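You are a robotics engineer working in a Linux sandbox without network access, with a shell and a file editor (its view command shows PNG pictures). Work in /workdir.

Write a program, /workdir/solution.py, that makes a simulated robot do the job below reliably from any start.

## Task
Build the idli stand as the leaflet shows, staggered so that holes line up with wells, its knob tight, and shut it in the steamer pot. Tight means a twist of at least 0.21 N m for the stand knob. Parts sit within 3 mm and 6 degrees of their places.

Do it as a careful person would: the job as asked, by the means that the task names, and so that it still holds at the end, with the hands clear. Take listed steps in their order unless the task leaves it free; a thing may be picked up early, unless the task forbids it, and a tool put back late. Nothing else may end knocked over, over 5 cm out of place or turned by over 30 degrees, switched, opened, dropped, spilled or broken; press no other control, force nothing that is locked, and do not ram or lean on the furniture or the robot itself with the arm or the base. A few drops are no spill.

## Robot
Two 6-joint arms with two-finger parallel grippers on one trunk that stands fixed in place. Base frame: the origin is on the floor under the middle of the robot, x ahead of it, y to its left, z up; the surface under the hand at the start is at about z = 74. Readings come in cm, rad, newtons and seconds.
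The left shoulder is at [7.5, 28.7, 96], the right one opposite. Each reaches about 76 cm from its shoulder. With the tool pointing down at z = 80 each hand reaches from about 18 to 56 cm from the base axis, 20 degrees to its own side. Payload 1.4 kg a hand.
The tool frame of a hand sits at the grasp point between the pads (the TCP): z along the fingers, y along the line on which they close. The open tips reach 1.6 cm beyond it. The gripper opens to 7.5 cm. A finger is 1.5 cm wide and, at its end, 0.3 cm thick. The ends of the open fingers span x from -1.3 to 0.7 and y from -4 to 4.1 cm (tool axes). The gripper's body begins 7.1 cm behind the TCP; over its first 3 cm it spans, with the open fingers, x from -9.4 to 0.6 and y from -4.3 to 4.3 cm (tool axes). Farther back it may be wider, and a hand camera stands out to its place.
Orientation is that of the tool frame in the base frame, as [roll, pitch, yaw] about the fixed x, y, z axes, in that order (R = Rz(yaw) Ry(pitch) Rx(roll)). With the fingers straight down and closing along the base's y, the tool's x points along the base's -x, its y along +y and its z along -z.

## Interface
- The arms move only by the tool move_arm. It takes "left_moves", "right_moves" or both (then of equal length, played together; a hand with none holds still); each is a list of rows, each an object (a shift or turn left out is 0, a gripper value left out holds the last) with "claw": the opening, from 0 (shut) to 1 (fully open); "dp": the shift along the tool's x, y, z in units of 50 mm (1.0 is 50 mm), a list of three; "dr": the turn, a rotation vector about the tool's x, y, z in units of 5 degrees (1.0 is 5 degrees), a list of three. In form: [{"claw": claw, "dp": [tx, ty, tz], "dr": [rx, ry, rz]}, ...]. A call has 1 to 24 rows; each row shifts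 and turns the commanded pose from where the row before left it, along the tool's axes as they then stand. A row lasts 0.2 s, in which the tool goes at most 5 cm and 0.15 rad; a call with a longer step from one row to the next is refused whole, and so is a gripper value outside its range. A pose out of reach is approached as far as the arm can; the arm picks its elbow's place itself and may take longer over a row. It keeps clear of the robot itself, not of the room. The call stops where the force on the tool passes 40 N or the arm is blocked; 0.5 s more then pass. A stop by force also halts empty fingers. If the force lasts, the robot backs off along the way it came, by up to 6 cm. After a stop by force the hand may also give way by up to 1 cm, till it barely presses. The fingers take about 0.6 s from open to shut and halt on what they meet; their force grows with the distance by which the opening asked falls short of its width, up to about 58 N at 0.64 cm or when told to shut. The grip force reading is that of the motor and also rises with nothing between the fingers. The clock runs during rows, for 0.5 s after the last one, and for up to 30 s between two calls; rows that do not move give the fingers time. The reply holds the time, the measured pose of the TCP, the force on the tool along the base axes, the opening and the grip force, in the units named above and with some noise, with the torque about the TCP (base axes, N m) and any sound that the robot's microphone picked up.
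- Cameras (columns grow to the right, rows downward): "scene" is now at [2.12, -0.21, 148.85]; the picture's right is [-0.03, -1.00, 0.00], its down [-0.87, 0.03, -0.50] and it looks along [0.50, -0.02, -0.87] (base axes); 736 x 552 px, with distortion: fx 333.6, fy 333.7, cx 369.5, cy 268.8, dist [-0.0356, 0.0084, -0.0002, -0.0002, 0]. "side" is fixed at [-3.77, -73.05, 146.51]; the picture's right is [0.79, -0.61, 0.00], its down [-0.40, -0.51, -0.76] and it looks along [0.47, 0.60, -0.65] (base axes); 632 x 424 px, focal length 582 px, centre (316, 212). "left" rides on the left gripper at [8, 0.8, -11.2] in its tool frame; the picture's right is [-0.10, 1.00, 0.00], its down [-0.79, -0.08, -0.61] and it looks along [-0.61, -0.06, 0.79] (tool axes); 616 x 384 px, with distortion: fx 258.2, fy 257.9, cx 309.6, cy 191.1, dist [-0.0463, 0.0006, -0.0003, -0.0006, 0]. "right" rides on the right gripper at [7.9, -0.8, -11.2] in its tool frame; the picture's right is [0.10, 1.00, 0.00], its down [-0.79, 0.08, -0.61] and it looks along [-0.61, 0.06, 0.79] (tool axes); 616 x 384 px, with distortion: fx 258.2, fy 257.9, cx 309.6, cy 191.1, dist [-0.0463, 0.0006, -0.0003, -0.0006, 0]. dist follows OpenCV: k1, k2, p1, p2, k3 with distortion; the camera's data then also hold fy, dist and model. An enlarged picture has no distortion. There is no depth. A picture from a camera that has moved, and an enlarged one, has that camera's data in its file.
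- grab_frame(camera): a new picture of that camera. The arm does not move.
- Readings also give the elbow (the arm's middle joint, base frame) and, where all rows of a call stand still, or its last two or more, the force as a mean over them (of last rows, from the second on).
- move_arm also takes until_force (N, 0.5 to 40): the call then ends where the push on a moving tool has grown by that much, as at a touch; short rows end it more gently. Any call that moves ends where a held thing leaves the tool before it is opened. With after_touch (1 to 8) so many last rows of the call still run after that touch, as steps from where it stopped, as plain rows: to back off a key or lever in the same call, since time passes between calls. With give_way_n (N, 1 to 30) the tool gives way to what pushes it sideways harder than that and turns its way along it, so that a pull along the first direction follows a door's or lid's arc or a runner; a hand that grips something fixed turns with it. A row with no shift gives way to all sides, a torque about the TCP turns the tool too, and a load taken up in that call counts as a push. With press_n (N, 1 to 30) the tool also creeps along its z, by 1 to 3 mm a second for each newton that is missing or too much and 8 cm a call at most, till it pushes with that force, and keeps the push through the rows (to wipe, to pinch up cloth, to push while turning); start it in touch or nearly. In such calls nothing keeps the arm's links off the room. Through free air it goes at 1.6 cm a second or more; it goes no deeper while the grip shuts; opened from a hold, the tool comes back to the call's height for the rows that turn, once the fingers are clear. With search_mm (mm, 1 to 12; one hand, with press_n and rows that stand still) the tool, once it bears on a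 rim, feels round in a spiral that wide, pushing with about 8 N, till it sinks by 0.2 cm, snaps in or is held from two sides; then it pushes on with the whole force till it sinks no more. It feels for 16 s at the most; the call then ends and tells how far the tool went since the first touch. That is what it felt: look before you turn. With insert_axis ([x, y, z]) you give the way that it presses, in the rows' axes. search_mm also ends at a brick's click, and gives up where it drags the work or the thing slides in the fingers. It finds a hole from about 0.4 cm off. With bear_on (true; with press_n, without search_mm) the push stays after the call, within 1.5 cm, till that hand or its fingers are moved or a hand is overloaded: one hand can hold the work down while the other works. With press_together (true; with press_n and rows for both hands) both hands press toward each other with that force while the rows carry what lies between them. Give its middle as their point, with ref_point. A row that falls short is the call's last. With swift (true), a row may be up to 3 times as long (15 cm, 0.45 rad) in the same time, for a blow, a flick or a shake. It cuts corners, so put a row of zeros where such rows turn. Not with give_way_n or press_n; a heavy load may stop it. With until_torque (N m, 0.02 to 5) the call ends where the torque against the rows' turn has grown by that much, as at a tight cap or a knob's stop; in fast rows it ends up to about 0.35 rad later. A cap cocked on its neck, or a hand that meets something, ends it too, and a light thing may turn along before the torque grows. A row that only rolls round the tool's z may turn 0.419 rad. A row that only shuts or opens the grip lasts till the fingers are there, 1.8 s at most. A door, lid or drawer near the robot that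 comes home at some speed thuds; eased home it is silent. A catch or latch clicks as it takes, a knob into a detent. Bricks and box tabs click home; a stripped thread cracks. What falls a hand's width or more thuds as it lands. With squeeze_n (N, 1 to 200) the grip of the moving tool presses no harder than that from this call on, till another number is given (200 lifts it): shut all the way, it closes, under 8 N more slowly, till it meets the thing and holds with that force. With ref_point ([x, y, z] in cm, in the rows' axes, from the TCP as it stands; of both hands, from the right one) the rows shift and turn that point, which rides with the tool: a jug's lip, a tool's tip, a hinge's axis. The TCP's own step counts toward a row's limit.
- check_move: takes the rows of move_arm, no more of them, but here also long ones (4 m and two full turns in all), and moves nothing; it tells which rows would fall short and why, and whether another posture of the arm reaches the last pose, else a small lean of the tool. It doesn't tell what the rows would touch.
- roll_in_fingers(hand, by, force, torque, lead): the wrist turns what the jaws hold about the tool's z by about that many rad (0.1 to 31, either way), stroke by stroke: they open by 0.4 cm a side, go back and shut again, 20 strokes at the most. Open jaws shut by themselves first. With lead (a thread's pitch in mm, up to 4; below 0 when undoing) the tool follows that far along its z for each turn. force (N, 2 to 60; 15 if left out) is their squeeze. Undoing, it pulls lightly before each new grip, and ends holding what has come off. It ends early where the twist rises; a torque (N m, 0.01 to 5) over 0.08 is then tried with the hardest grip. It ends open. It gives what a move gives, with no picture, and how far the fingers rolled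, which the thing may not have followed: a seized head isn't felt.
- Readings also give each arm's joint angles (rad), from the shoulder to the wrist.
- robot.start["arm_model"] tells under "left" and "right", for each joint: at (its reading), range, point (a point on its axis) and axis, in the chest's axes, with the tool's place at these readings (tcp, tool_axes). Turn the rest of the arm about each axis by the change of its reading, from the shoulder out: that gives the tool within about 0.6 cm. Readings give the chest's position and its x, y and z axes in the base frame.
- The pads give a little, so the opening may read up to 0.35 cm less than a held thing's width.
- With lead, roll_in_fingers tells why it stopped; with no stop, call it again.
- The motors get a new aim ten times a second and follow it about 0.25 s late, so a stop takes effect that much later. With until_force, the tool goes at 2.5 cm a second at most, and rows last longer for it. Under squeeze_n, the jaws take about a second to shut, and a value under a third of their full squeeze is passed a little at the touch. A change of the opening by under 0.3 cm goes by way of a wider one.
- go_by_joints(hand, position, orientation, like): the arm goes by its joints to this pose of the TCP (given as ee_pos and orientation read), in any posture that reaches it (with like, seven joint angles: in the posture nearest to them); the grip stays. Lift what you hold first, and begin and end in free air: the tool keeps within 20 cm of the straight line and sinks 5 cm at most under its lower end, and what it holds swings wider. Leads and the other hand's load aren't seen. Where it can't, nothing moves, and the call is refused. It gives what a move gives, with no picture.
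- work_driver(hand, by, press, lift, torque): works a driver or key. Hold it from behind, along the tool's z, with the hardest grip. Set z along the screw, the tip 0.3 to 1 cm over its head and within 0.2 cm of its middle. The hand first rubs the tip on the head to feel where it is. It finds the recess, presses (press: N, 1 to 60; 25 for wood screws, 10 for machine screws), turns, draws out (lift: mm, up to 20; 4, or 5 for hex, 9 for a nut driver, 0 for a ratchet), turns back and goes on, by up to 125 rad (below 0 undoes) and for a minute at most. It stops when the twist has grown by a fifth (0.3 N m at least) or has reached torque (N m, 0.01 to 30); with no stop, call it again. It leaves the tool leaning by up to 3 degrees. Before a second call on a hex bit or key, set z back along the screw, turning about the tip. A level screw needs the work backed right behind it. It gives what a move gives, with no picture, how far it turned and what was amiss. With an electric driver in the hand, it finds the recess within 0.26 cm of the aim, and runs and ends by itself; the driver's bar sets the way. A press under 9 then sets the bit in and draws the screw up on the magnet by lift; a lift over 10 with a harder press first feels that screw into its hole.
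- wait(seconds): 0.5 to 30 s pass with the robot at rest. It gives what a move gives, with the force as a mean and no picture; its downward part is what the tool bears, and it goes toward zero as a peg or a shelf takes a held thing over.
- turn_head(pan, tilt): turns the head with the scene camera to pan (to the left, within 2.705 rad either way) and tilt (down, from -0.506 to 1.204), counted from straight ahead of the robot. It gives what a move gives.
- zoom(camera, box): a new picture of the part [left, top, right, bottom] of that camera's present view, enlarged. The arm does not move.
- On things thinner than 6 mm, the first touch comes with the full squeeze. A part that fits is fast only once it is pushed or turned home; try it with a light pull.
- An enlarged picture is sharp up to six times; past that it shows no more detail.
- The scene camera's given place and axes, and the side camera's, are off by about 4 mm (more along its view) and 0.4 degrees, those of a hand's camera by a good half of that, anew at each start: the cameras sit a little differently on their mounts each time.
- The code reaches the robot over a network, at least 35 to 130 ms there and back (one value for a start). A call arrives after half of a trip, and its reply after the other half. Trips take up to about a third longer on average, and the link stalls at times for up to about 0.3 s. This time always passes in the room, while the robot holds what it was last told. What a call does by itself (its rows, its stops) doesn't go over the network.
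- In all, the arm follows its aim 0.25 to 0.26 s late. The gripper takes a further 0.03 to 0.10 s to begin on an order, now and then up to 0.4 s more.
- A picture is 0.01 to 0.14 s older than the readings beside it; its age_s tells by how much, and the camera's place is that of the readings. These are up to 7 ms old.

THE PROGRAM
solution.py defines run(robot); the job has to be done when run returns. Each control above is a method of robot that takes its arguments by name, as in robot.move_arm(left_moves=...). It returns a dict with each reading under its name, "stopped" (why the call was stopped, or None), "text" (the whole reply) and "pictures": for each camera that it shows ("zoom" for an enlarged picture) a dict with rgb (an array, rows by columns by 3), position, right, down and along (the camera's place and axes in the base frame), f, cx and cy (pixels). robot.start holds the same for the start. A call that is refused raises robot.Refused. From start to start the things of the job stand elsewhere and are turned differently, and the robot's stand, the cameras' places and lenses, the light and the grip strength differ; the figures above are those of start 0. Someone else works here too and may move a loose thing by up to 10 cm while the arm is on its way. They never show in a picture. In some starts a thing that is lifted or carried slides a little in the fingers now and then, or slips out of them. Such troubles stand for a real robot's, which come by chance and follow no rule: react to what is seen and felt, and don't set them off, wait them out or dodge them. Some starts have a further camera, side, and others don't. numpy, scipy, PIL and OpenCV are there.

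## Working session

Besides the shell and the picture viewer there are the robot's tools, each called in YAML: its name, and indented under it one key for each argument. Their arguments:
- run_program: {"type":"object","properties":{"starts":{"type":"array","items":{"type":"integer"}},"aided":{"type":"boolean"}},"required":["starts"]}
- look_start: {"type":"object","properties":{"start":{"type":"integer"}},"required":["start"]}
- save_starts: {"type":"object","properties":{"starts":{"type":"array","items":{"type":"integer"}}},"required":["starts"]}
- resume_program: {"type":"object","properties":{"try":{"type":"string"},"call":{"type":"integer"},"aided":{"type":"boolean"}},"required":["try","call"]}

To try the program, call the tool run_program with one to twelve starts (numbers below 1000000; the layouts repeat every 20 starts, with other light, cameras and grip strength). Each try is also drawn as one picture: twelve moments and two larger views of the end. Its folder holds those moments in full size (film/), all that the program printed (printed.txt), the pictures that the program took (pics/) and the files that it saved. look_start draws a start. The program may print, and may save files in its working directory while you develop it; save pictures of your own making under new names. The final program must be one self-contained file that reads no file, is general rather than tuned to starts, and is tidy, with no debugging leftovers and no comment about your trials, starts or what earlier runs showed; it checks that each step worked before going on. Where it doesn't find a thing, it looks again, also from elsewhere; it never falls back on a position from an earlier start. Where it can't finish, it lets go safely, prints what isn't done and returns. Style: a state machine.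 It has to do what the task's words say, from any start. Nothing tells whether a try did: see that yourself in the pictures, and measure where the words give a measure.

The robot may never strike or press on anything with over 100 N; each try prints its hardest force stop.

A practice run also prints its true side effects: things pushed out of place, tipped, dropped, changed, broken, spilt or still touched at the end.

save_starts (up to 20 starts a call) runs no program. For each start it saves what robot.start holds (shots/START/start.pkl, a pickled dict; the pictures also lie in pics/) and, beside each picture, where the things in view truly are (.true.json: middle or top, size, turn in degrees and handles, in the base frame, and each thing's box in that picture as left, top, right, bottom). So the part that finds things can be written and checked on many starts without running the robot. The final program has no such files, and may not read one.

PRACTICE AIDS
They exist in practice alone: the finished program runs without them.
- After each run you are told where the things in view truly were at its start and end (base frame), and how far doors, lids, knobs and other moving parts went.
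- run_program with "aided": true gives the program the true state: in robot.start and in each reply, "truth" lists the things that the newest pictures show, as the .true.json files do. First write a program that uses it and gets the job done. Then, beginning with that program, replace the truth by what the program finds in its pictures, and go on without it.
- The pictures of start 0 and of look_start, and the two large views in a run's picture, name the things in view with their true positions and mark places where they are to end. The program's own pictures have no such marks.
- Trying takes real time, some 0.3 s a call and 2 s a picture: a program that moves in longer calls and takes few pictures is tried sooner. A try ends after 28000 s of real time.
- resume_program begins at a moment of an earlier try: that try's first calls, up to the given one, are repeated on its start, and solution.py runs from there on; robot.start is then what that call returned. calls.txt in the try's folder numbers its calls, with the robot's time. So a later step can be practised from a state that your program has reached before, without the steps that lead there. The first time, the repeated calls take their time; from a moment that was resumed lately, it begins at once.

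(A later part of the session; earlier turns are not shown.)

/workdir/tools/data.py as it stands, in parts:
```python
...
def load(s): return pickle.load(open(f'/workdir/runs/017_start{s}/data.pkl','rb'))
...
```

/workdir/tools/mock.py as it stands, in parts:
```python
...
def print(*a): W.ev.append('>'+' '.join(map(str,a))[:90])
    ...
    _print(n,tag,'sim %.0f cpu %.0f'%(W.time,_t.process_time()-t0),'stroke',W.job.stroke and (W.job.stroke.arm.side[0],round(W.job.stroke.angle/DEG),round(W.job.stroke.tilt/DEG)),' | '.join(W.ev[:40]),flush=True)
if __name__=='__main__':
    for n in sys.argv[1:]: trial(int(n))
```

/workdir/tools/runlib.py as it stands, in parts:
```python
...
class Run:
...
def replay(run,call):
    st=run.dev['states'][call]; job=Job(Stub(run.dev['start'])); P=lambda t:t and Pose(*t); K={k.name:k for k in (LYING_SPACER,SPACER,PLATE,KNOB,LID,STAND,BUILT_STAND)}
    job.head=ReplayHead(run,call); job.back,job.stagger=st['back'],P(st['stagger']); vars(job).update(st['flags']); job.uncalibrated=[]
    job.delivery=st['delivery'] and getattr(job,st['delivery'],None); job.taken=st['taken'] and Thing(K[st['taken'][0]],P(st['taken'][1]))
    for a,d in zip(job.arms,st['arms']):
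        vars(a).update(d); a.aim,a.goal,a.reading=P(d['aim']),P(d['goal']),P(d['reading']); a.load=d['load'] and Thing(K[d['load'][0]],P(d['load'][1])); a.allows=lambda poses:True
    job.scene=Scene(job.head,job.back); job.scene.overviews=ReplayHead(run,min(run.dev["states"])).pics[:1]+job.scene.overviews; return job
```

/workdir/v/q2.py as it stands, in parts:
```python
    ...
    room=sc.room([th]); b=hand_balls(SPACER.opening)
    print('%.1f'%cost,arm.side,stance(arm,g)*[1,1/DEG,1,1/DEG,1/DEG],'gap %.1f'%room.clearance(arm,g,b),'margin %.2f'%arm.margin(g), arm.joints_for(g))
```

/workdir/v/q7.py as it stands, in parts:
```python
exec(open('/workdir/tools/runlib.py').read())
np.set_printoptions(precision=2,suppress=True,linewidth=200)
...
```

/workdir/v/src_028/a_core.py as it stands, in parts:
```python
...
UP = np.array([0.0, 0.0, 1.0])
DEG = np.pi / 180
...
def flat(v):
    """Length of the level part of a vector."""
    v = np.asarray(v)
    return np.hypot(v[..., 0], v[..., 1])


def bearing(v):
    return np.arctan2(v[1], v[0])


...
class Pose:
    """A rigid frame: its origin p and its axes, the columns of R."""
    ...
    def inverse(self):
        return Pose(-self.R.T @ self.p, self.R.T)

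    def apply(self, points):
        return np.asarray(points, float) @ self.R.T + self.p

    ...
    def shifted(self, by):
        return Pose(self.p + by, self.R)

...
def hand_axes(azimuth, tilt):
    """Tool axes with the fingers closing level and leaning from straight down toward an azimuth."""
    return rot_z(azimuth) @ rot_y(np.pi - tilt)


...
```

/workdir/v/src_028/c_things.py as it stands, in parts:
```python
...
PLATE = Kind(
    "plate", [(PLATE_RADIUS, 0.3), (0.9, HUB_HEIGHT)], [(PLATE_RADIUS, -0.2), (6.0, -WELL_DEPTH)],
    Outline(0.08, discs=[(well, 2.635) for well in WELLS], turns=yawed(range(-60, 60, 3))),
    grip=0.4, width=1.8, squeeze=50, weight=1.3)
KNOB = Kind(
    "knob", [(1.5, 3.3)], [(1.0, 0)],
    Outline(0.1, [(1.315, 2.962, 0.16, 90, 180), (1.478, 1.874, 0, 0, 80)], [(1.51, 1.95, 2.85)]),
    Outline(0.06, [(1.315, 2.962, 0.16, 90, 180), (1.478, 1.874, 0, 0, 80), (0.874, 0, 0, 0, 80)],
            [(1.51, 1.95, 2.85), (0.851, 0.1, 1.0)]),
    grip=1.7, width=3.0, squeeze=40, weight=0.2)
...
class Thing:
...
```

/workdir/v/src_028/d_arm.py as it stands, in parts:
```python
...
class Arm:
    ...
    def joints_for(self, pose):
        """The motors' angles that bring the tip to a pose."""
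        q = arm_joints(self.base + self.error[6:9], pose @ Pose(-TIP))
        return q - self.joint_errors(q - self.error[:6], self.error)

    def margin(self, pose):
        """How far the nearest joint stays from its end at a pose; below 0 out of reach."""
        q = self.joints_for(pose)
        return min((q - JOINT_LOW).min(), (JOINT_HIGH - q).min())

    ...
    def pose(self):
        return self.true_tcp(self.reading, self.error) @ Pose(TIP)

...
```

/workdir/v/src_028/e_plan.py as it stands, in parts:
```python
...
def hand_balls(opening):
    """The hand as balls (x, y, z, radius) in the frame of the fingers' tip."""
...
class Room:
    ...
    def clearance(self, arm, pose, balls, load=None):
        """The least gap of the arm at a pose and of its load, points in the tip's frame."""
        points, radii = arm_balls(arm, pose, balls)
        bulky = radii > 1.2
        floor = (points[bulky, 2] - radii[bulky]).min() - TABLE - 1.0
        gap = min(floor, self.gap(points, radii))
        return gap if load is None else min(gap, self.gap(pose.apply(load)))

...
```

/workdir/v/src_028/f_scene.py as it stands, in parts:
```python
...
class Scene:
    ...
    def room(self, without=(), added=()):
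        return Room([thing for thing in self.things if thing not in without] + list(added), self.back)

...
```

run_program:
  starts: [168,176,177,163,175,161,160,165,166,167,169,174]

```text
start 168: the program ran to its end; ended at 865 s after 695 calls; force stops 0; side effects: none; picture: runs/028_start168/film.png
truly, at the start (base frame, cm): idli stand middle [39.0, -7.3, 82.1], turned -8.0 degrees; spacer sleeve middle [19.8, -8.4, 75.0], turned 18.0 degrees; idli plate middle [26.3, 30.5, 75.5], turned -91.0 degrees; spacer sleeve middle [23.1, -14.1, 75.0], turned -50.0 degrees; idli plate middle [25.9, 12.4, 75.5], turned -66.0 degrees; spacer sleeve middle [49.9, -9.9, 75.0], turned 154.0 degrees; idli plate middle [44.4, 30.2, 75.5], turned -131.0 degrees; spacer sleeve middle [24.9, -30.8, 75.4], turned -79.0 degrees; idli plate middle [44.0, 12.1, 75.5], turned -81.0 degrees; steamer pot middle [44.7, -32.0, 81.8], turned -45.0 degrees; steamer lid middle [28.2, -45.5, 77.8], turned -90.0 degrees; stand knob middle [27.6, -1.6, 75.6], turned 161.0 degrees; teal tray middle [35.1, 21.3, 74.5], turned -91.0 degrees; orange tray middle [23.3, -23.6, 74.5], turned -95.0 degrees; leaflet middle [67.0, -7.1, 87.3], turned -90.0 degrees; paste cup middle [64.7, 21.5, 77.6], turned -90.0 degrees
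truly, at the end (base frame, cm): idli stand middle [44.5, -31.9, 82.5], turned -107.0 degrees; spacer sleeve middle [44.5, -32.0, 80.3], turned -162.0 degrees; idli plate middle [44.6, -31.9, 88.0], turned -10.0 degrees; spacer sleeve middle [44.5, -32.0, 83.6], turned 137.0 degrees; idli plate middle [44.5, -31.9, 84.7], turned 170.0 degrees; idli plate middle [44.6, -31.9, 81.4], turned 111.0 degrees; spacer sleeve middle [44.5, -32.0, 86.9], turned -66.0 degrees; idli plate middle [44.6, -31.9, 78.1], turned 172.0 degrees; steamer pot middle [44.7, -32.0, 81.8], turned -45.0 degrees; steamer lid middle [44.7, -31.9, 92.6], turned -12.0 degrees; stand knob middle [44.5, -31.9, 90.8], turned 45.0 degrees; orange tray middle [23.3, -23.6, 74.5], turned -95.0 degrees; teal tray middle [35.1, 21.3, 74.5], turned -91.0 degrees
The stand is built, its knob is tight and it is shut in the pot.

start 176: the program ran to its end; ended at 843 s after 694 calls; force stops 0; side effects: none; picture: runs/028_start176/film.png
truly, at the start (base frame, cm): idli stand middle [55.5, 0.4, 82.1], turned -179.0 degrees; spacer sleeve middle [29.8, -29.5, 75.0], turned -35.0 degrees; idli plate middle [35.2, 40.2, 75.5], turned -89.0 degrees; spacer sleeve middle [40.3, -2.5, 75.0], turned -92.0 degrees; idli plate middle [35.5, 22.1, 75.5], turned -64.0 degrees; spacer sleeve middle [41.5, 2.8, 75.0], turned 77.0 degrees; idli plate middle [53.3, 40.5, 75.5], turned -129.0 degrees; spacer sleeve middle [30.4, -18.7, 75.4], turned 150.0 degrees; idli plate middle [53.6, 22.4, 75.5], turned -79.0 degrees; steamer pot middle [54.7, -22.0, 81.8], turned -45.0 degrees; steamer lid middle [37.9, -34.1, 78.4], turned -91.0 degrees; stand knob middle [31.8, 2.2, 75.6], turned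 173.0 degrees; orange tray middle [34.7, -13.5, 74.5], turned -90.0 degrees; teal tray middle [44.4, 31.3, 74.5], turned -89.0 degrees
truly, at the end (base frame, cm): idli stand middle [54.7, -22.0, 82.5], turned 59.0 degrees; spacer sleeve middle [54.7, -22.0, 86.9], turned 170.0 degrees; idli plate middle [54.7, -22.0, 88.0], turned 79.0 degrees; spacer sleeve middle [54.7, -22.1, 80.3], turned 158.0 degrees; idli plate middle [54.8, -22.0, 84.7], turned 139.0 degrees; spacer sleeve middle [54.8, -22.0, 77.0], turned -64.0 degrees; idli plate middle [54.8, -22.0, 78.1], turned 20.0 degrees; spacer sleeve middle [54.7, -22.0, 83.6], turned 57.0 degrees; idli plate middle [54.8, -22.0, 81.4], turned 79.0 degrees; steamer pot middle [54.7, -22.0, 81.8], turned -45.0 degrees; steamer lid middle [54.7, -22.0, 92.6], turned -75.0 degrees; stand knob middle [54.7, -22.0, 90.8], turned 38.0 degrees; teal tray middle [44.4, 31.3, 74.5], turned -89.0 degrees
Looking again: the plate is not where it was.
The stand is built, its knob is tight and it is shut in the pot.

start 177: the program ran to its end; ended at 787 s after 1043 calls; force stops 0; side effects: none; picture: runs/028_start177/film.png
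truly, at the start (base frame, cm): idli stand middle [47.1, -11.0, 82.1], turned -77.0 degrees; spacer sleeve middle [27.6, -26.1, 75.0], turned 148.0 degrees; idli plate middle [38.1, 27.2, 75.5], turned -91.0 degrees; spacer sleeve middle [33.5, -4.6, 75.0], turned -133.0 degrees; idli plate middle [37.7, 9.1, 75.5], turned -66.0 degrees; spacer sleeve middle [36.6, -9.0, 75.0], turned 144.0 degrees; idli plate middle [56.2, 26.7, 75.5], turned -131.0 degrees; spacer sleeve middle [31.8, -11.6, 75.0], turned 46.0 degrees; idli plate middle [55.7, 8.6, 75.5], turned -81.0 degrees; steamer pot middle [54.7, -37.0, 81.8], turned -45.0 degrees; steamer lid middle [38.2, -50.5, 77.8], turned -90.0 degrees; stand knob middle [26.8, -18.9, 75.6], turned -142.0 degrees; orange tray middle [34.7, -28.5, 74.5], turned -90.0 degrees; teal tray middle [46.9, 17.9, 74.5], turned -91.0 degrees
truly, at the end (base frame, cm): idli stand middle [47.0, -11.0, 82.1], turned -77.0 degrees; spacer sleeve middle [53.1, 6.1, 76.4], turned -146.0 degrees; idli plate middle [47.0, -10.9, 81.0], turned -123.0 degrees; spacer sleeve middle [47.1, -11.0, 76.6], turned -151.0 degrees; idli plate middle [47.0, -11.0, 77.7], turned -63.0 degrees; spacer sleeve middle [47.1, -11.1, 79.9], turned 148.0 degrees; idli plate middle [56.2, 26.7, 75.5], turned -131.0 degrees; spacer sleeve middle [51.6, 8.1, 76.7], turned 117.0 degrees; idli plate middle [55.7, 8.6, 75.5], turned -81.0 degrees; steamer pot middle [54.7, -37.0, 81.8], turned -45.0 degrees; steamer lid middle [44.6, -58.4, 77.8], turned -94.0 degrees; stand knob middle [26.8, -18.9, 75.6], turned -142.0 degrees; orange tray middle [34.7, -28.5, 74.5], turned -90.0 degrees
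Looking again: the plate is not where it was.
Looking again: the plate is not where it was.
Looking again: the plate is not where it was.
Looking again: the plate is not where it was.
Looking again: the next part can't be found or reached.
Looking again: the next part can't be found or reached.
Looking again: the next part can't be found or reached.
Looking again: the next part can't be found or reached.
Not done: stacking the spacers and plates, tightening the knob, setting the stand in the pot, shutting the pot.

start 163: the program ran to its end; ended at 981 s after 969 calls; force stops 0; side effects: none; picture: runs/028_start163/film.png
truly, at the start (base frame, cm): idli stand middle [47.3, 3.8, 82.1], turned 5.0 degrees; spacer sleeve middle [37.6, -10.6, 75.0], turned -61.0 degrees; idli plate middle [47.0, 39.9, 75.5], turned -91.0 degrees; spacer sleeve middle [36.1, -22.2, 75.0], turned 161.0 degrees; idli plate middle [46.6, 21.8, 75.5], turned -66.0 degrees; spacer sleeve middle [60.0, 2.3, 75.0], turned -139.0 degrees; idli plate middle [65.1, 39.6, 75.5], turned -131.0 degrees; spacer sleeve middle [43.7, -25.4, 75.0], turned 113.0 degrees; idli plate middle [64.7, 21.5, 75.5], turned -81.0 degrees; steamer pot middle [64.7, -22.0, 81.8], turned -45.0 degrees; steamer lid middle [47.6, -33.9, 78.4], turned -90.0 degrees; stand knob middle [37.2, 3.9, 75.6], turned 168.0 degrees; orange tray middle [44.7, -13.5, 74.5], turned -90.0 degrees; teal tray middle [55.9, 30.7, 74.5], turned -91.0 degrees
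truly, at the end (base frame, cm): idli stand middle [44.2, 2.3, 82.1], turned -10.0 degrees; spacer sleeve middle [44.2, 2.3, 79.9], turned -69.0 degrees; idli plate middle [44.1, 2.3, 77.7], turned -168.0 degrees; spacer sleeve middle [44.2, 2.2, 86.5], turned 155.0 degrees; idli plate middle [44.1, 2.3, 81.0], turned -108.0 degrees; spacer sleeve middle [44.2, 2.2, 76.6], turned -144.0 degrees; idli plate middle [44.2, 2.2, 87.6], turned 131.0 degrees; spacer sleeve middle [44.2, 2.2, 83.2], turned 136.0 degrees; idli plate middle [44.2, 2.3, 84.3], turned -168.0 degrees; steamer pot middle [63.8, -16.9, 81.8], turned -45.0 degrees; steamer lid middle [56.0, -38.9, 77.8], turned -95.0 degrees; stand knob middle [44.2, 2.3, 90.4], turned -171.0 degrees; orange tray middle [44.7, -13.5, 74.5], turned -90.0 degrees; teal tray middle [55.9, 30.7, 74.5], turned -91.0 degrees; leaflet middle [86.7, 3.2, 87.3], turned -91.0 degrees
Looking again: the next part can't be found or reached.
Looking again: the stand is not where it was.
Looking again: the spacer sticks on the rod.
Looking again: the spacer sticks on the rod.
Looking again: the stand is not where it was.
Looking again: there is no way for the left arm.
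Looking again: there is no way for the left arm.
Looking again: there is no way for the left arm.
Looking again: there is no way for the left arm.
Looking again: there is no way for the left arm.
Looking again: there is no way for the left arm.
Looking again: there is no way for the left arm.
Not done: tightening the knob, setting the stand in the pot, shutting the pot.

start 175: the program ran to its end; ended at 394 s after 389 calls; force stops 0; side effects: none; picture: runs/028_start175/film.png
truly, at the start (base frame, cm): idli stand middle [39.9, -11.8, 82.1], turned 173.0 degrees; spacer sleeve middle [19.7, -9.4, 75.0], turned -114.0 degrees; idli plate middle [25.0, 24.4, 75.5], turned -90.0 degrees; spacer sleeve middle [48.8, -19.2, 75.0], turned -85.0 degrees; idli plate middle [25.1, 6.3, 75.5], turned -65.0 degrees; spacer sleeve middle [53.1, -15.5, 75.0], turned 144.0 degrees; idli plate middle [43.1, 24.4, 75.5], turned -130.0 degrees; spacer sleeve middle [29.2, -16.3, 75.0], turned -158.0 degrees; idli plate middle [43.2, 6.3, 75.5], turned -80.0 degrees; steamer pot middle [44.7, -37.0, 81.8], turned -45.0 degrees; steamer lid middle [28.2, -50.5, 77.8], turned -90.0 degrees; stand knob middle [22.8, -15.6, 75.6], turned 46.0 degrees; orange tray middle [23.7, -29.9, 74.5], turned -91.0 degrees; teal tray middle [34.1, 15.3, 74.5], turned -90.0 degrees; leaflet middle [67.1, -14.1, 87.3], turned -90.0 degrees; paste cup middle [64.7, 16.5, 77.6], turned -90.0 degrees
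truly, at the end (base frame, cm): idli stand middle [39.7, -11.6, 82.1], turned 172.0 degrees; spacer sleeve middle [39.7, -11.5, 83.2], turned -13.0 degrees; idli plate middle [25.4, 24.7, 75.5], turned -134.0 degrees; idli plate middle [39.7, -11.6, 84.3], turned -113.0 degrees; spacer sleeve middle [39.8, -11.6, 79.9], turned 154.0 degrees; idli plate middle [39.7, -11.5, 81.0], turned -173.0 degrees; spacer sleeve middle [39.7, -11.5, 86.5], turned 155.0 degrees; idli plate middle [39.7, -11.5, 77.7], turned -112.0 degrees; steamer pot middle [44.7, -37.0, 81.8], turned -45.0 degrees; steamer lid middle [28.2, -50.5, 77.8], turned -90.0 degrees; stand knob middle [22.8, -15.6, 75.6], turned 46.0 degrees; orange tray middle [23.7, -29.9, 74.5], turned -91.0 degrees
Looking again: there is no way for the right arm.
Looking again: there is no way for the right arm.
Looking again: there is no way for the right arm.
Looking again: there is no way for the right arm.
Looking again: there is no way for the right arm.
Looking again: there is no way for the right arm.
Looking again: there is no way for the right arm.
Looking again: there is no way for the right arm.
Not done: stacking the spacers and plates, tightening the knob, setting the stand in the pot, shutting the pot.

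start 161: the program ran to its end; ended at 506 s after 485 calls; force stops 0; side effects: idli knob is still touched; picture: runs/028_start161/film.png
truly, at the start (base frame, cm): idli stand middle [45.0, -13.8, 82.1], turned -1.0 degrees; spacer sleeve middle [23.2, -13.9, 75.0], turned 116.0 degrees; idli plate middle [32.8, 24.0, 75.5], turned -93.0 degrees; spacer sleeve middle [36.5, -9.0, 75.0], turned -84.0 degrees; idli plate middle [31.8, 6.0, 75.5], turned -68.0 degrees; spacer sleeve middle [29.3, -15.1, 75.0], turned 170.0 degrees; idli plate middle [50.8, 23.1, 75.5], turned -133.0 degrees; spacer sleeve middle [27.2, -40.1, 75.0], turned -3.0 degrees; idli plate middle [49.9, 5.0, 75.5], turned -83.0 degrees; steamer pot middle [49.7, -37.0, 81.8], turned -45.0 degrees; steamer lid middle [33.2, -50.5, 77.8], turned -90.0 degrees; stand knob middle [21.2, -31.0, 75.6], turned -94.0 degrees; orange tray middle [29.7, -28.5, 74.5], turned -90.0 degrees; teal tray middle [41.3, 14.5, 74.5], turned -93.0 degrees
truly, at the end (base frame, cm): idli stand middle [44.6, -14.0, 82.1], turned -2.0 degrees; spacer sleeve middle [44.7, -13.9, 79.9], turned 154.0 degrees; idli plate middle [44.6, -14.0, 84.3], turned -115.0 degrees; spacer sleeve middle [44.6, -14.0, 76.6], turned -93.0 degrees; idli plate middle [44.6, -14.0, 77.7], turned -115.0 degrees; spacer sleeve middle [44.6, -14.0, 83.2], turned 144.0 degrees; idli plate middle [44.6, -13.9, 87.6], turned -175.0 degrees; spacer sleeve middle [44.6, -14.0, 86.5], turned 89.0 degrees; idli plate middle [44.6, -14.0, 81.0], turned -55.0 degrees; steamer pot middle [49.7, -37.0, 81.8], turned -45.0 degrees; steamer lid middle [33.2, -50.5, 77.8], turned -90.0 degrees; stand knob middle [21.4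, -31.2, 78.5], turned -93.0 degrees; orange tray middle [29.7, -28.5, 74.5], turned -90.0 degrees
Looking again: the plate is not where it was.
Looking again: the stand is not where it was.
Looking again: the stand is not where it was.
Looking again: the plate has slipped out of the fingers.
Looking again: there is no way for the left arm.
Looking again: there is no way for the left arm.
Looking again: there is no way for the left arm.
Looking again: there is no way for the left arm.
Looking again: there is no way for the left arm.
Looking again: there is no way for the left arm.
Looking again: there is no way for the left arm.
Looking again: there is no way for the left arm.
Not done: tightening the knob, setting the stand in the pot, shutting the pot, putting down what a hand holds.

start 160: the program ran to its end; ended at 790 s after 669 calls; force stops 0; side effects: none; picture: runs/028_start160/film.png
truly, at the start (base frame, cm): idli stand middle [50.1, -3.8, 82.1], turned 79.0 degrees; spacer sleeve middle [34.5, -3.1, 75.0], turned -71.0 degrees; idli plate middle [36.7, 36.1, 75.5], turned -89.0 degrees; spacer sleeve middle [26.4, -21.1, 75.0], turned -155.0 degrees; idli plate middle [36.9, 18.1, 75.5], turned -64.0 degrees; spacer sleeve middle [61.2, -7.6, 75.0], turned -143.0 degrees; idli plate middle [54.8, 36.4, 75.5], turned -129.0 degrees; spacer sleeve middle [30.4, 2.4, 75.0], turned -115.0 degrees; idli plate middle [55.0, 18.3, 75.5], turned -79.0 degrees; steamer pot middle [54.7, -27.0, 81.8], turned -45.0 degrees; steamer lid middle [38.2, -40.5, 77.8], turned -90.0 degrees; stand knob middle [35.4, -17.0, 76.0], turned -104.0 degrees; orange tray middle [34.7, -18.5, 74.5], turned -90.0 degrees; teal tray middle [45.9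, 27.2, 74.5], turned -89.0 degrees
truly, at the end (base frame, cm): idli stand middle [54.7, -27.0, 82.5], turned -10.0 degrees; spacer sleeve middle [54.6, -27.0, 83.6], turned -172.0 degrees; idli plate middle [54.7, -27.0, 88.0], turned 108.0 degrees; spacer sleeve middle [54.7, -27.0, 86.9], turned 146.0 degrees; idli plate middle [54.7, -27.0, 84.7], turned 168.0 degrees; spacer sleeve middle [54.6, -27.0, 77.0], turned 144.0 degrees; idli plate middle [54.7, -27.0, 81.4], turned 109.0 degrees; spacer sleeve middle [54.6, -27.0, 80.3], turned 134.0 degrees; idli plate middle [54.7, -26.9, 78.1], turned 167.0 degrees; steamer pot middle [54.7, -27.0, 81.8], turned -45.0 degrees; steamer lid middle [54.6, -27.0, 92.6], turned -69.0 degrees; stand knob middle [54.7, -27.0, 90.8], turned 142.0 degrees
Looking again: the plate is not where it was.
The stand is built, its knob is tight and it is shut in the pot.

start 165: the program ran to its end; ended at 930 s after 801 calls; force stops 0; side effects: none; picture: runs/028_start165/film.png
truly, at the start (base frame, cm): idli stand middle [57.0, 2.0, 82.1], turned 177.0 degrees; spacer sleeve middle [26.0, -0.1, 75.0], turned -138.0 degrees; idli plate middle [35.6, 36.6, 75.5], turned -88.0 degrees; spacer sleeve middle [31.0, -3.5, 75.0], turned -76.0 degrees; idli plate middle [36.1, 18.5, 75.5], turned -63.0 degrees; spacer sleeve middle [37.1, 0.1, 75.0], turned -104.0 degrees; idli plate middle [53.7, 37.0, 75.5], turned -128.0 degrees; spacer sleeve middle [45.8, -5.5, 75.0], turned 112.0 degrees; idli plate middle [54.2, 19.0, 75.5], turned -78.0 degrees; steamer pot middle [54.7, -27.0, 81.8], turned -45.0 degrees; steamer lid middle [38.2, -40.5, 77.8], turned -90.0 degrees; stand knob middle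 [50.3, -7.7, 75.6], turned 82.0 degrees; orange tray middle [32.3, -17.6, 74.5], turned -90.0 degrees; teal tray middle [44.9, 27.8, 74.5], turned -88.0 degrees
truly, at the end (base frame, cm): idli stand middle [54.7, -27.0, 82.5], turned -170.0 degrees; spacer sleeve middle [54.7, -27.0, 86.9], turned -84.0 degrees; idli plate middle [54.7, -26.9, 81.4], turned -120.0 degrees; spacer sleeve middle [54.7, -26.9, 83.6], turned -41.0 degrees; idli plate middle [54.7, -27.0, 78.1], turned -59.0 degrees; spacer sleeve middle [54.8, -27.0, 77.0], turned -85.0 degrees; idli plate middle [54.7, -27.0, 84.7], turned -180.0 degrees; spacer sleeve middle [54.7, -27.0, 80.3], turned 139.0 degrees; idli plate middle [54.7, -27.0, 88.0], turned -121.0 degrees; steamer pot middle [54.7, -27.0, 81.8], turned -45.0 degrees; steamer lid middle [54.6, -26.9, 92.6], turned -68.0 degrees; stand knob middle [54.7, -27.0, 90.8], turned 99.0 degrees; orange tray middle [32.3, -17.6, 74.5], turned -90.0 degrees
Looking again: the plate doesn't go onto the rod.
The stand is built, its knob is tight and it is shut in the pot.

start 166: the program ran to its end; ended at 698 s after 573 calls; force stops 0; side effects: none; picture: runs/028_start166/film.png
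truly, at the start (base frame, cm): idli stand middle [51.6, -13.3, 82.1], turned -82.0 degrees; spacer sleeve middle [32.9, -33.4, 75.4], turned -35.0 degrees; idli plate middle [36.4, 25.0, 75.5], turned -94.0 degrees; spacer sleeve middle [35.7, -23.8, 75.4], turned -28.0 degrees; idli plate middle [35.3, 6.9, 75.5], turned -69.0 degrees; spacer sleeve middle [36.4, -6.0, 75.0], turned 48.0 degrees; idli plate middle [54.5, 23.9, 75.5], turned -134.0 degrees; spacer sleeve middle [61.4, -18.6, 75.0], turned 26.0 degrees; idli plate middle [53.3, 5.8, 75.5], turned -84.0 degrees; steamer pot middle [54.7, -37.0, 81.8], turned -45.0 degrees; steamer lid middle [38.2, -50.5, 77.8], turned -90.0 degrees; stand knob middle [32.8, -13.1, 75.6], turned -24.0 degrees; orange tray middle [33.7, -28.9, 74.5], turned -89.0 degrees; teal tray middle [44.9, 15.4, 74.5], turned -94.0 degrees
truly, at the end (base frame, cm): idli stand middle [54.6, -37.0, 82.5], turned -172.0 degrees; spacer sleeve middle [54.5, -37.0, 86.9], turned -94.0 degrees; idli plate middle [54.6, -37.0, 84.7], turned 168.0 degrees; spacer sleeve middle [54.6, -37.0, 83.6], turned -111.0 degrees; idli plate middle [54.6, -37.0, 78.1], turned 169.0 degrees; spacer sleeve middle [54.5, -37.0, 80.3], turned -52.0 degrees; idli plate middle [54.6, -37.0, 88.0], turned 108.0 degrees; idli plate middle [54.5, -37.0, 81.4], turned -132.0 degrees; steamer pot middle [54.7, -37.0, 81.8], turned -45.0 degrees; steamer lid middle [54.6, -36.9, 92.6], turned -51.0 degrees; stand knob middle [54.6, -37.0, 90.8], turned -179.0 degrees; orange tray middle [33.7, -28.9, 74.5], turned -89.0 degrees
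The stand is built, its knob is tight and it is shut in the pot.

start 167: the program ran to its end; ended at 557 s after 630 calls; force stops 0; side effects: none; picture: runs/028_start167/film.png
truly, at the start (base frame, cm): idli stand middle [52.8, -3.5, 82.1], turned 170.0 degrees; spacer sleeve middle [36.1, -29.8, 75.0], turned 49.0 degrees; idli plate middle [35.1, 35.3, 75.5], turned -89.0 degrees; spacer sleeve middle [34.7, -15.2, 75.4], turned 116.0 degrees; idli plate middle [35.5, 17.2, 75.5], turned -64.0 degrees; spacer sleeve middle [31.9, 0.8, 75.0], turned -73.0 degrees; idli plate middle [53.2, 35.7, 75.5], turned -129.0 degrees; spacer sleeve middle [28.8, -6.6, 75.0], turned 179.0 degrees; idli plate middle [53.6, 17.6, 75.5], turned -79.0 degrees; steamer pot middle [54.7, -27.0, 81.8], turned -45.0 degrees; steamer lid middle [38.2, -40.5, 77.8], turned -90.0 degrees; stand knob middle [38.7, -0.1, 75.6], turned -121.0 degrees; orange tray middle [34.7, -18.5, 74.5], turned -90.0 degrees; teal tray middle [44.4, 26.4, 74.5], turned -89.0 degrees
truly, at the end (base frame, cm): idli stand middle [52.6, -3.4, 82.1], turned 170.0 degrees; spacer sleeve middle [36.1, -29.8, 75.0], turned 49.0 degrees; idli plate middle [35.1, 35.3, 75.5], turned -89.0 degrees; spacer sleeve middle [52.6, -3.5, 79.9], turned 120.0 degrees; idli plate middle [35.5, 17.2, 75.5], turned -62.0 degrees; spacer sleeve middle [52.5, -3.4, 76.6], turned -85.0 degrees; idli plate middle [52.6, -3.4, 77.7], turned -112.0 degrees; spacer sleeve middle [30.0, 4.9, 75.0], turned -85.0 degrees; idli plate middle [53.6, 17.6, 75.5], turned -79.0 degrees; steamer pot middle [54.7, -27.0, 81.8], turned -45.0 degrees; steamer lid middle [38.2, -40.5, 77.8], turned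 -90.0 degrees; stand knob middle [38.7, -0.1, 75.6], turned -121.0 degrees; teal tray middle [44.4, 26.4, 74.5], turned -89.0 degrees
Looking again: the plate is not where it was.
Looking again: the plate is not where it was.
Looking again: the stand is not where it was.
Looking again: the stand is not where it was.
Looking again: the stand is not where it was.
Looking again: the stand is not where it was.
Looking again: the stand is not where it was.
Looking again: the stand is not where it was.
Looking again: the plate has slipped out of the fingers.
Looking again: the stand is not where it was.
Looking again: the stand is not where it was.
Not done: stacking the spacers and plates, tightening the knob, setting the stand in the pot, shutting the pot.

start 169: the program ran to its end; ended at 812 s after 660 calls; force stops 0; side effects: none; picture: runs/028_start169/film.png
truly, at the start (base frame, cm): idli stand middle [45.8, -3.8, 82.1], turned 170.0 degrees; spacer sleeve middle [29.8, -0.9, 75.0], turned -8.0 degrees; idli plate middle [31.6, 32.1, 75.5], turned -90.0 degrees; spacer sleeve middle [56.4, -5.4, 75.0], turned 161.0 degrees; idli plate middle [29.3, 13.7, 75.5], turned -84.0 degrees; spacer sleeve middle [24.0, -2.0, 75.0], turned 50.0 degrees; idli plate middle [49.7, 32.1, 75.5], turned -130.0 degrees; spacer sleeve middle [35.4, -0.3, 75.0], turned 120.0 degrees; idli plate middle [49.8, 14.0, 75.5], turned -80.0 degrees; steamer pot middle [49.7, -27.0, 81.8], turned -45.0 degrees; steamer lid middle [33.2, -40.5, 77.8], turned -90.0 degrees; stand knob middle [30.6, -17.2, 76.0], turned 167.0 degrees; orange tray middle [29.7, -18.5, 74.5], turned -90.0 degrees; teal tray middle [40.7, 23.0, 74.5], turned -90.0 degrees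; leaflet middle [71.9, -2.1, 87.3], turned -91.0 degrees; paste cup middle [69.7, 26.5, 77.6], turned -90.0 degrees
truly, at the end (base frame, cm): idli stand middle [49.8, -27.0, 82.5], turned -164.0 degrees; spacer sleeve middle [49.9, -27.0, 80.3], turned -8.0 degrees; idli plate middle [49.8, -27.0, 88.0], turned -122.0 degrees; idli plate middle [49.8, -27.0, 84.7], turned -61.0 degrees; spacer sleeve middle [49.9, -27.0, 86.9], turned 126.0 degrees; idli plate middle [49.8, -27.0, 81.4], turned -121.0 degrees; spacer sleeve middle [49.9, -27.0, 83.6], turned 140.0 degrees; idli plate middle [49.8, -27.0, 78.1], turned -60.0 degrees; steamer pot middle [49.7, -27.0, 81.8], turned -45.0 degrees; steamer lid middle [49.6, -27.0, 92.6], turned -50.0 degrees; stand knob middle [49.8, -27.0, 90.8], turned -178.0 degrees; orange tray middle [29.7, -18.5, 74.5], turned -90.0 degrees; teal tray middle [40.7, 23.0, 74.5], turned -90.0 degrees
The stand is built, its knob is tight and it is shut in the pot.

start 174: the program ran to its end; ended at 1028 s after 846 calls; force stops 0; side effects: none; picture: runs/028_start174/film.png
truly, at the start (base frame, cm): idli stand middle [51.0, 5.2, 82.1], turned 78.0 degrees; spacer sleeve middle [44.1, -4.3, 75.0], turned 132.0 degrees; idli plate middle [36.4, 41.4, 75.5], turned -93.0 degrees; spacer sleeve middle [38.5, 8.1, 75.0], turned -11.0 degrees; idli plate middle [35.5, 23.3, 75.5], turned -68.0 degrees; spacer sleeve middle [38.4, -3.8, 75.0], turned -158.0 degrees; idli plate middle [54.5, 40.5, 75.5], turned -133.0 degrees; spacer sleeve middle [28.5, -0.3, 75.0], turned 48.0 degrees; idli plate middle [53.6, 22.4, 75.5], turned -83.0 degrees; steamer pot middle [54.7, -22.0, 81.8], turned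 -45.0 degrees; steamer lid middle [38.2, -35.5, 77.8], turned -90.0 degrees; stand knob middle [29.0, -14.9, 76.0], turned 70.0 degrees; orange tray middle [33.2, -15.4, 74.5], turned -94.0 degrees; teal tray middle [45.0, 31.9, 74.5], turned -93.0 degrees
truly, at the end (base frame, cm): idli stand middle [54.8, -21.9, 82.5], turned -52.0 degrees; spacer sleeve middle [54.7, -21.9, 86.9], turned -32.0 degrees; idli plate middle [54.7, -21.9, 88.0], turned 99.0 degrees; spacer sleeve middle [54.8, -21.9, 77.0], turned -136.0 degrees; idli plate middle [54.7, -21.9, 84.7], turned 160.0 degrees; spacer sleeve middle [54.8, -21.8, 80.3], turned 88.0 degrees; idli plate middle [54.8, -21.8, 78.1], turned 41.0 degrees; spacer sleeve middle [54.7, -21.8, 83.6], turned -57.0 degrees; idli plate middle [54.8, -21.9, 81.4], turned 100.0 degrees; steamer pot middle [54.7, -22.0, 81.8], turned -45.0 degrees; steamer lid middle [54.6, -22.0, 92.6], turned -71.0 degrees; stand knob middle [54.8, -21.9, 90.8], turned -71.0 degrees; teal tray middle [45.0, 31.9, 74.5], turned -93.0 degrees
Looking again: the stand is not where it was.
Looking again: the stand is not where it was.
The stand is built, its knob is tight and it is shut in the pot.
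```

```bash
cd /workdir; for r in 175 161 163; do echo "=========== $r"; n=$(grep -n "no way" runs/028_start$r/log.txt | head -1 | cut -d: -f1); sed -n "$((n-16)),$((n+3))p" runs/028_start$r/log.txt | grep -v "fit ?" | cut -c1-190; done
```

```text
=========== 175
== look call 359 t 349 real 789 cpu 40
    state at call 360
    scene tiers 3 top_spacer True covered False plates 1 spacers 0 knob True
       plate [ 39.97 -11.7   84.18] yaw 37 lean 0.1
== pick call 372 t 353 real 821 cpu 43
    plate [25.28 24.26 75.43] right [57.54 70.4  75.83 45.05 40.02] -> thread
    settle 374 [25.08 24.23 78.66] lag [ 0.22 -0.04  0.17  0.39 -0.08 -0.15] F [ -5.3 -10.8   0.5] T [-0.02  0.03  0.03] trim [0. 0. 0.]
      fit PLATE.outline pic 375 moved [0.13 0.69 0.27] lean 0.5 yaw -60 share 0.83
    sight plate [25.41 24.94 75.7 ] off [0.13 0.69 0.27] 
    slide 376 [25.41 24.84 77.04] lag [ 0.02  0.03  0.06 -0.16  0.12 -0.04] F [-3.7 -5.6  1.7] T [-0.07 -0.03  0.  ]
    slide 377 [25.59 24.94 76.25] lag [-0.15 -0.06 -0.15 -0.3   0.14  0.04] F [-3.9 -8.7  2. ] T [-0.04  0.03 -0.04]
    settle 378 [25.33 24.9  76.14] lag [ 0.11 -0.02 -0.04  0.12 -0.06 -0.03] F [-1.7 -2.5  1.6] T [-0.02 -0.01  0.02] trim [-0.03 -0.02 -0.02]
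    grip 379 opening 1.59 [25.34 24.94 76.16] lag [ 0.09 -0.06 -0.06 -0.03 -0.15 -0.14] F [-0.3 -0.8  0.3] T [ 0.    0.03 -0.02]
    bear 1.3 380 [25.56 25.01 76.29] lag [-0.12 -0.13 -0.19 -0.4   0.08 -0.02] F [ 5.3  9.5 -3.8] T [-0.16  0.   -0.02]
== thread call 380 t 371 real 840 cpu 43
    slide 381 [25.38 24.97 79.12] lag [ 0.05 -0.09  0.05 -0.13  0.08 -0.08] F [-2.4 -4.5 -2.5] T [ 0.1  -0.01  0.04]
== recover call 381 t 372 real 842 cpu 43 there is no way for the right arm
== look call 381 t 372 real 842 cpu 43
== recover call 381 t 372 real 843 cpu 44 there is no way for the right arm
== look call 381 t 372 real 843 cpu 44
=========== 161
== look call 462 t 476 real 1083 cpu 53
    state at call 464
    scene tiers 4 top_spacer False covered False plates 0 spacers 0 knob True
       plate [ 44.56 -13.76  87.49] yaw -25 lean 0.1
== pick call 475 t 483 real 1115 cpu 56
    knob [ 21.26 -30.81  74.2 ] left [ 62.77 -75.96  75.9  -37.45  50.98] -> thread
    settle 478 [ 21.48 -30.6   78.71] lag [-0.26 -0.28  0.18 -0.16 -0.24 -0.06] F [ 3.2 -5.8 -1.1] T [ 0.08 -0.03  0.04] trim [0.53 0.05 0.27]
      fit KNOB.handle pic 479 moved [-0.01 -0.67  0.58] lean 0.1 yaw -0 share 0.78
    sight knob [ 21.25 -31.48  74.78] off [-0.01 -0.67  0.58] 
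    slide 480 [ 21.61 -31.63  77.81] lag [-0.39  0.08 -0.33  0.41  0.05 -0.18] F [-0.6  0.5  1.5] T [ 0.04 -0.01 -0.03]
    slide 481 [ 21.53 -31.39  76.25] lag [-0.31 -0.16  0.23 -0.39 -0.05 -0.27] F [ 2.9 -6.3 -0.6] T [ 0.11 -0.02 -0.02]
    settle 483 [ 21.29 -31.51  76.44] lag [-0.07 -0.03  0.04  0.07  0.01  0.04] F [ 2.5 -3.7 -4. ] T [-0.08 -0.02  0.04] trim [ 0.1  -0.17  0.53]
    grip 484 opening 2.82 [ 21.22 -31.49  76.51] lag [-0.   -0.05 -0.03  0.05 -0.05  0.02] F [ 1.  -3.1 -0.6] T [ 0.04 -0.01  0.  ]
    bear 0.2 484 [ 21.22 -31.49  76.51] lag [-0.   -0.05 -0.03  0.05 -0.05  0.02] F [ 1.  -3.1 -0.6] T [ 0.04 -0.01  0.  ]
== thread call 484 t 505 real 1138 cpu 56
    slide 485 [ 21.23 -31.56  79.38] lag [-0.01  0.02  0.1   0.14  0.02  0.17] F [-0.7  0.1 -1.4] T [-0.1  -0.01  0.01]
== recover call 485 t 506 real 1140 cpu 57 there is no way for the left arm
== look call 485 t 506 real 1140 cpu 57
== recover call 485 t 506 real 1141 cpu 57 there is no way for the left arm
== look call 485 t 506 real 1141 cpu 57
=========== 163
    turn 160 952 [43.74  3.01 90.9 ] lag [-0.06  0.03 -0.04 -0.25 -0.01  0.33] F [-2.   1.8 -0.8] T [-0.06  0.02 -0.04]
      fit PLATE.outline pic 953 moved [ 0.39 -0.71 -0.25] lean 0.3 yaw 48 share 0.81
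    sight plate [44.21  2.54 87.51] off [ 0.39 -0.71 -0.25] 
    settle 955 [44.03  2.18 90.62] lag [-0.08  0.1   0.19 -0.27 -0.24  0.1 ] F [ 2.7 -2.8  0.8] T [0.01 0.01 0.01] trim [-0.31  0.15  0.2 ]
    grip 956 opening 2.80 [43.96  2.28 90.71] lag [-0.01 -0.    0.1  -0.27 -0.24  0.22] F [-1.   1.  -0.3] T [-0.11 -0.11 -0.01]
== screw call 956 t 958 real 2397 cpu 105
    turn -160 957 [44.32  3.28 90.61] lag [-0.45  0.22  0.19  0.92  0.39 -0.59] F [0.  0.2 3.8] T [0.11 0.13 0.11]
    release 958 opening 5.22 [43.94  3.39 90.68] lag [-0.06  0.11  0.12 -0.06  0.07 -0.2 ] F [ 2.3 -0.6  0.6] T [-0.03  0.05  0.05]
    turn 160 959 [43.7   2.98 90.79] lag [-0.01  0.05  0.01 -0.25 -0.25  0.22] F [-4.7  3.6 -1.2] T [-0.02 -0.01 -0.03]
      fit PLATE.outline pic 960 moved [ 0.3  -1.09 -0.29] lean 0.3 yaw 42 share 0.77
    sight plate [44.13  2.16 87.47] off [ 0.3  -1.09 -0.29] 
== recover call 960 t 969 real 2423 cpu 105 the stand is not where it was
    bear 0.0 960 [43.68  2.96 90.79] lag [ 0.02  0.07  0.02 -0.26 -0.18  0.17] F [-4.7  3.6 -1.2] T [-0.02 -0.01 -0.03]
    release 961 opening 6.71 [43.88  3.   90.72] lag [-0.19  0.03  0.09  0.09  0.1  -0.15] F [ 2.  -1.8  0.3] T [ 0.04 -0.01  0.  ]
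    slide 962 [43.69  2.96 93.78] lag [ 0.    0.07 -0.03 -0.09 -0.25  0.02] F [ 5.9 -3.8  1.7] T [ 0.08  0.   -0.01]
== look call 962 t 972 real 2427 cpu 105
== recover call 962 t 972 real 2427 cpu 106 there is no way for the left arm
    bear 0.0 962 [43.69  2.96 93.78] lag [ 0.    0.07 -0.03 -0.09 -0.25  0.02] F [ 5.9 -3.8  1.7] T [ 0.08  0.   -0.01]
    release 963 opening 7.52 [43.78  2.99 93.7 ] lag [-0.09  0.04  0.06 -0.3  -0.12 -0.11] F [-1.3  2.6 -1.7] T [-0.02  0.01  0.01]
== look call 963 t 973 real 2429 cpu 106
```

```bash
cd /workdir && cat > v/r1.py <<'E'
exec(open('/workdir/tools/runlib.py').read())
np.set_printoptions(precision=2,suppress=True,linewidth=200)
def setup(name,c,side,tipp,sw,tilt,load=None,seen=None,opening=None):
    R=Run(name); j=replay(R,c); arm=j.arms[side=='right']
    arm.goal=Pose(tipp,hand_axes(bearing(np.array(tipp)-arm.base)+sw*DEG,tilt*DEG)); arm.parked=False
    if load: arm.load=Thing(load,arm.goal.shifted(-3*UP).inverse()@Pose(seen)); j.taken=Thing(load,Pose(seen))
    if opening: arm.opening=opening
    return j,arm
CASES=[('028_start175',360,'right',[25.44,24.88,79.1],45,40,PLATE,[25.41,24.94,75.7]),
 ('028_start161',464,'left',[21.22,-31.54,79.48],-37.4,51,KNOB,[21.25,-31.48,74.78])]
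if __name__=='__main__':
  for c in CASES:
    j,arm=setup(*c); print(c[0],'margin',arm.margin(arm.goal),arm.joints_for(arm.goal))
    for dz in (0,3,6,9,12,15,20):
        p=arm.goal.shifted(dz*UP); room=j.scene.room([t for t in j.scene.things if flat(t.p-j.taken.p)<1.5])
        print('  up',dz,'margin %.2f'%arm.margin(p),'gap %.2f'%room.clearance(arm,p,hand_balls(2),arm.load.pose.apply(arm.load.kind.hull)),arm.joints_for(p))
E
python3 v/r1.py; grep -n "^==\|state at\|->" runs/028_start163/log.txt | cut -c1-150 | sed -n 1,110p | grep -v "state at\|== look"
```

```text
028_start175 margin 0.6289716914324368 [ 1.14  1.01  1.08  0.51 -0.55 -0.73]
  up 0 margin 0.63 gap 0.66 [ 1.14  1.01  1.08  0.51 -0.55 -0.73]
  up 3 margin 0.58 gap 0.66 [ 1.14  0.97  1.03  0.6  -0.55 -0.73]
  up 6 margin 0.50 gap 0.66 [ 1.14  0.95  0.95  0.7  -0.55 -0.73]
  up 9 margin 0.39 gap 0.66 [ 1.14  0.94  0.84  0.82 -0.55 -0.73]
  up 12 margin 0.24 gap 0.67 [ 1.14  0.96  0.69  0.95 -0.55 -0.73]
  up 15 margin -0.09 gap 3.17 [ 1.14  1.07  0.36  1.17 -0.55 -0.73]
  up 20 margin -0.22 gap 4.43 [ 1.14  1.05  0.23  1.32 -0.55 -0.73]
028_start161 margin 0.5123567473565809 [-1.2   1.12  0.96  0.34  0.59  0.57]
  up 0 margin 0.51 gap 1.38 [-1.2   1.12  0.96  0.34  0.59  0.57]
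  up 3 margin 0.47 gap 2.08 [-1.2   1.08  0.92  0.42  0.59  0.57]
  up 6 margin 0.40 gap 2.29 [-1.2   1.05  0.85  0.52  0.59  0.57]
  up 9 margin 0.30 gap 2.58 [-1.2   1.04  0.75  0.63  0.59  0.57]
  up 12 margin 0.14 gap 3.15 [-1.2   1.07  0.59  0.77  0.59  0.57]
  up 15 margin -0.21 gap 3.95 [-1.2   1.18  0.24  1.    0.59  0.57]
  up 20 margin -0.21 gap 5.76 [-1.2   1.09  0.24  1.09  0.59  0.57]
1:== begin call 0 t 0 real 0 cpu 1
19:== calibrate call 37 t 9 real 75 cpu 5
28:== calibrate call 52 t 46 real 114 cpu 7
41:== pick call 87 t 81 real 187 cpu 12
42:    spacer [59.81  2.5  74.2 ] left [ 60.46 -27.06  75.3  -14.99  47.03] -> thread
51:== thread call 93 t 97 real 200 cpu 12
78:== pick call 126 t 118 real 260 cpu 15
79:    plate [46.83 40.09 75.36] left [42.11 13.89 75.76 -0.   46.98] -> thread
88:== thread call 132 t 132 real 272 cpu 15
110:== pick call 161 t 154 real 339 cpu 18
111:    spacer [ 37.64 -10.45  74.21] right [37.24 31.71 75.31 -0.   47.05] -> thread
120:== thread call 166 t 168 real 349 cpu 18
149:== pick call 203 t 190 real 423 cpu 22
150:    lid [ 47.69 -33.44  74.56] right [42.39 -5.2  80.53  0.41 60.24] -> set_aside
165:== set_aside call 233 t 211 real 479 cpu 26
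178:== search call 263 t 234 real 545 cpu 30
203:== recover call 425 t 328 real 839 cpu 52 the next part can't be found or reached
209:== pick call 441 t 328 real 873 cpu 56
210:    spacer [ 36.21 -21.99  74.2 ] left [ 60.06 -59.83  75.3   15.02  39.96] -> thread
219:== thread call 447 t 345 real 887 cpu 56
220:== set_aside call 447 t 345 real 887 cpu 56
235:== pick call 471 t 365 real 943 cpu 59
236:    plate [46.64 22.02 75.34] left [ 41.27 -11.1   75.74  -0.    33.04] -> thread
245:== thread call 477 t 379 real 957 cpu 59
274:== pick call 505 t 401 real 1029 cpu 63
275:    spacer [ 43.84 -25.09  74.2 ] right [38.11  7.4  75.3  -0.   39.99] -> thread
284:== thread call 510 t 414 real 1040 cpu 63
307:== pick call 545 t 435 real 1118 cpu 68
308:    spacer [ 38.07 -26.99  74.2 ] left [ 65.42 -60.61  75.3   -0.    46.98] -> thread
317:== thread call 551 t 456 real 1134 cpu 68
321:== recover call 555 t 464 real 1149 cpu 69 the stand is not where it was
327:== thread call 576 t 469 real 1199 cpu 72
359:== recover call 593 t 492 real 1237 cpu 73 the spacer sticks on the rod
365:== thread call 616 t 500 real 1291 cpu 77
385:== recover call 627 t 520 real 1319 cpu 78 the spacer sticks on the rod
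392:== set_aside call 649 t 528 real 1378 cpu 82
405:== pick call 672 t 549 real 1420 cpu 85
406:    plate [64.7  21.78 75.38] left [59.31 -7.95 75.78 14.99 46.98] -> thread
415:== thread call 679 t 565 real 1439 cpu 85
456:== pick call 713 t 591 real 1513 cpu 89
457:    spacer [39.12 53.82 74.2 ] left [40.66 35.72 75.3   0.   33.  ] -> thread
466:== thread call 720 t 606 real 1527 cpu 89
494:== pick call 750 t 630 real 1594 cpu 91
495:    plate [64.89 39.87 75.39] left [59.57  9.48 75.79 15.04 32.99] -> thread
504:== thread call 756 t 644 real 1609 cpu 92
544:== pick call 788 t 668 real 1687 cpu 95
545:    knob [37.06  3.95 74.2 ] left [ 40.57 -39.95  75.9   14.99  47.  ] -> thread
554:== thread call 793 t 681 real 1702 cpu 95
592:== pick call 825 t 708 real 1787 cpu 98
593:    knob [47.67  3.87 89.25] left [ 49.54 -32.06  90.95   0.    70.98] -> draw_near
602:== draw_near call 831 t 722 real 1800 cpu 98
614:== pick call 848 t 733 real 1848 cpu 100
615:    knob [45.9   3.11 89.26] left [ 48.46 -33.95  90.96   0.    70.99] -> draw_near
624:== draw_near call 854 t 748 real 1868 cpu 101
636:== reach_knob call 870 t 759 real 1914 cpu 102
646:== screw call 879 t 777 real 1940 cpu 103
654:== screw call 885 t 791 real 1976 cpu 103
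662:== screw call 890 t 804 real 2009 cpu 103
670:== screw call 895 t 818 real 2045 cpu 103
678:== screw call 900 t 832 real 2083 cpu 103
686:== screw call 907 t 848 real 2120 cpu 104
694:== screw call 914 t 864 real 2156 cpu 104
702:== screw call 921 t 880 real 2195 cpu 104
710:== screw call 928 t 896 real 2230 cpu 104
718:== screw call 935 t 911 real 2275 cpu 105
726:== screw call 942 t 927 real 2316 cpu 105
734:== screw call 949 t 942 real 2355 cpu 105
742:== screw call 956 t 958 real 2397 cpu 105
748:== recover call 960 t 969 real 2423 cpu 105 the stand is not where it was
```

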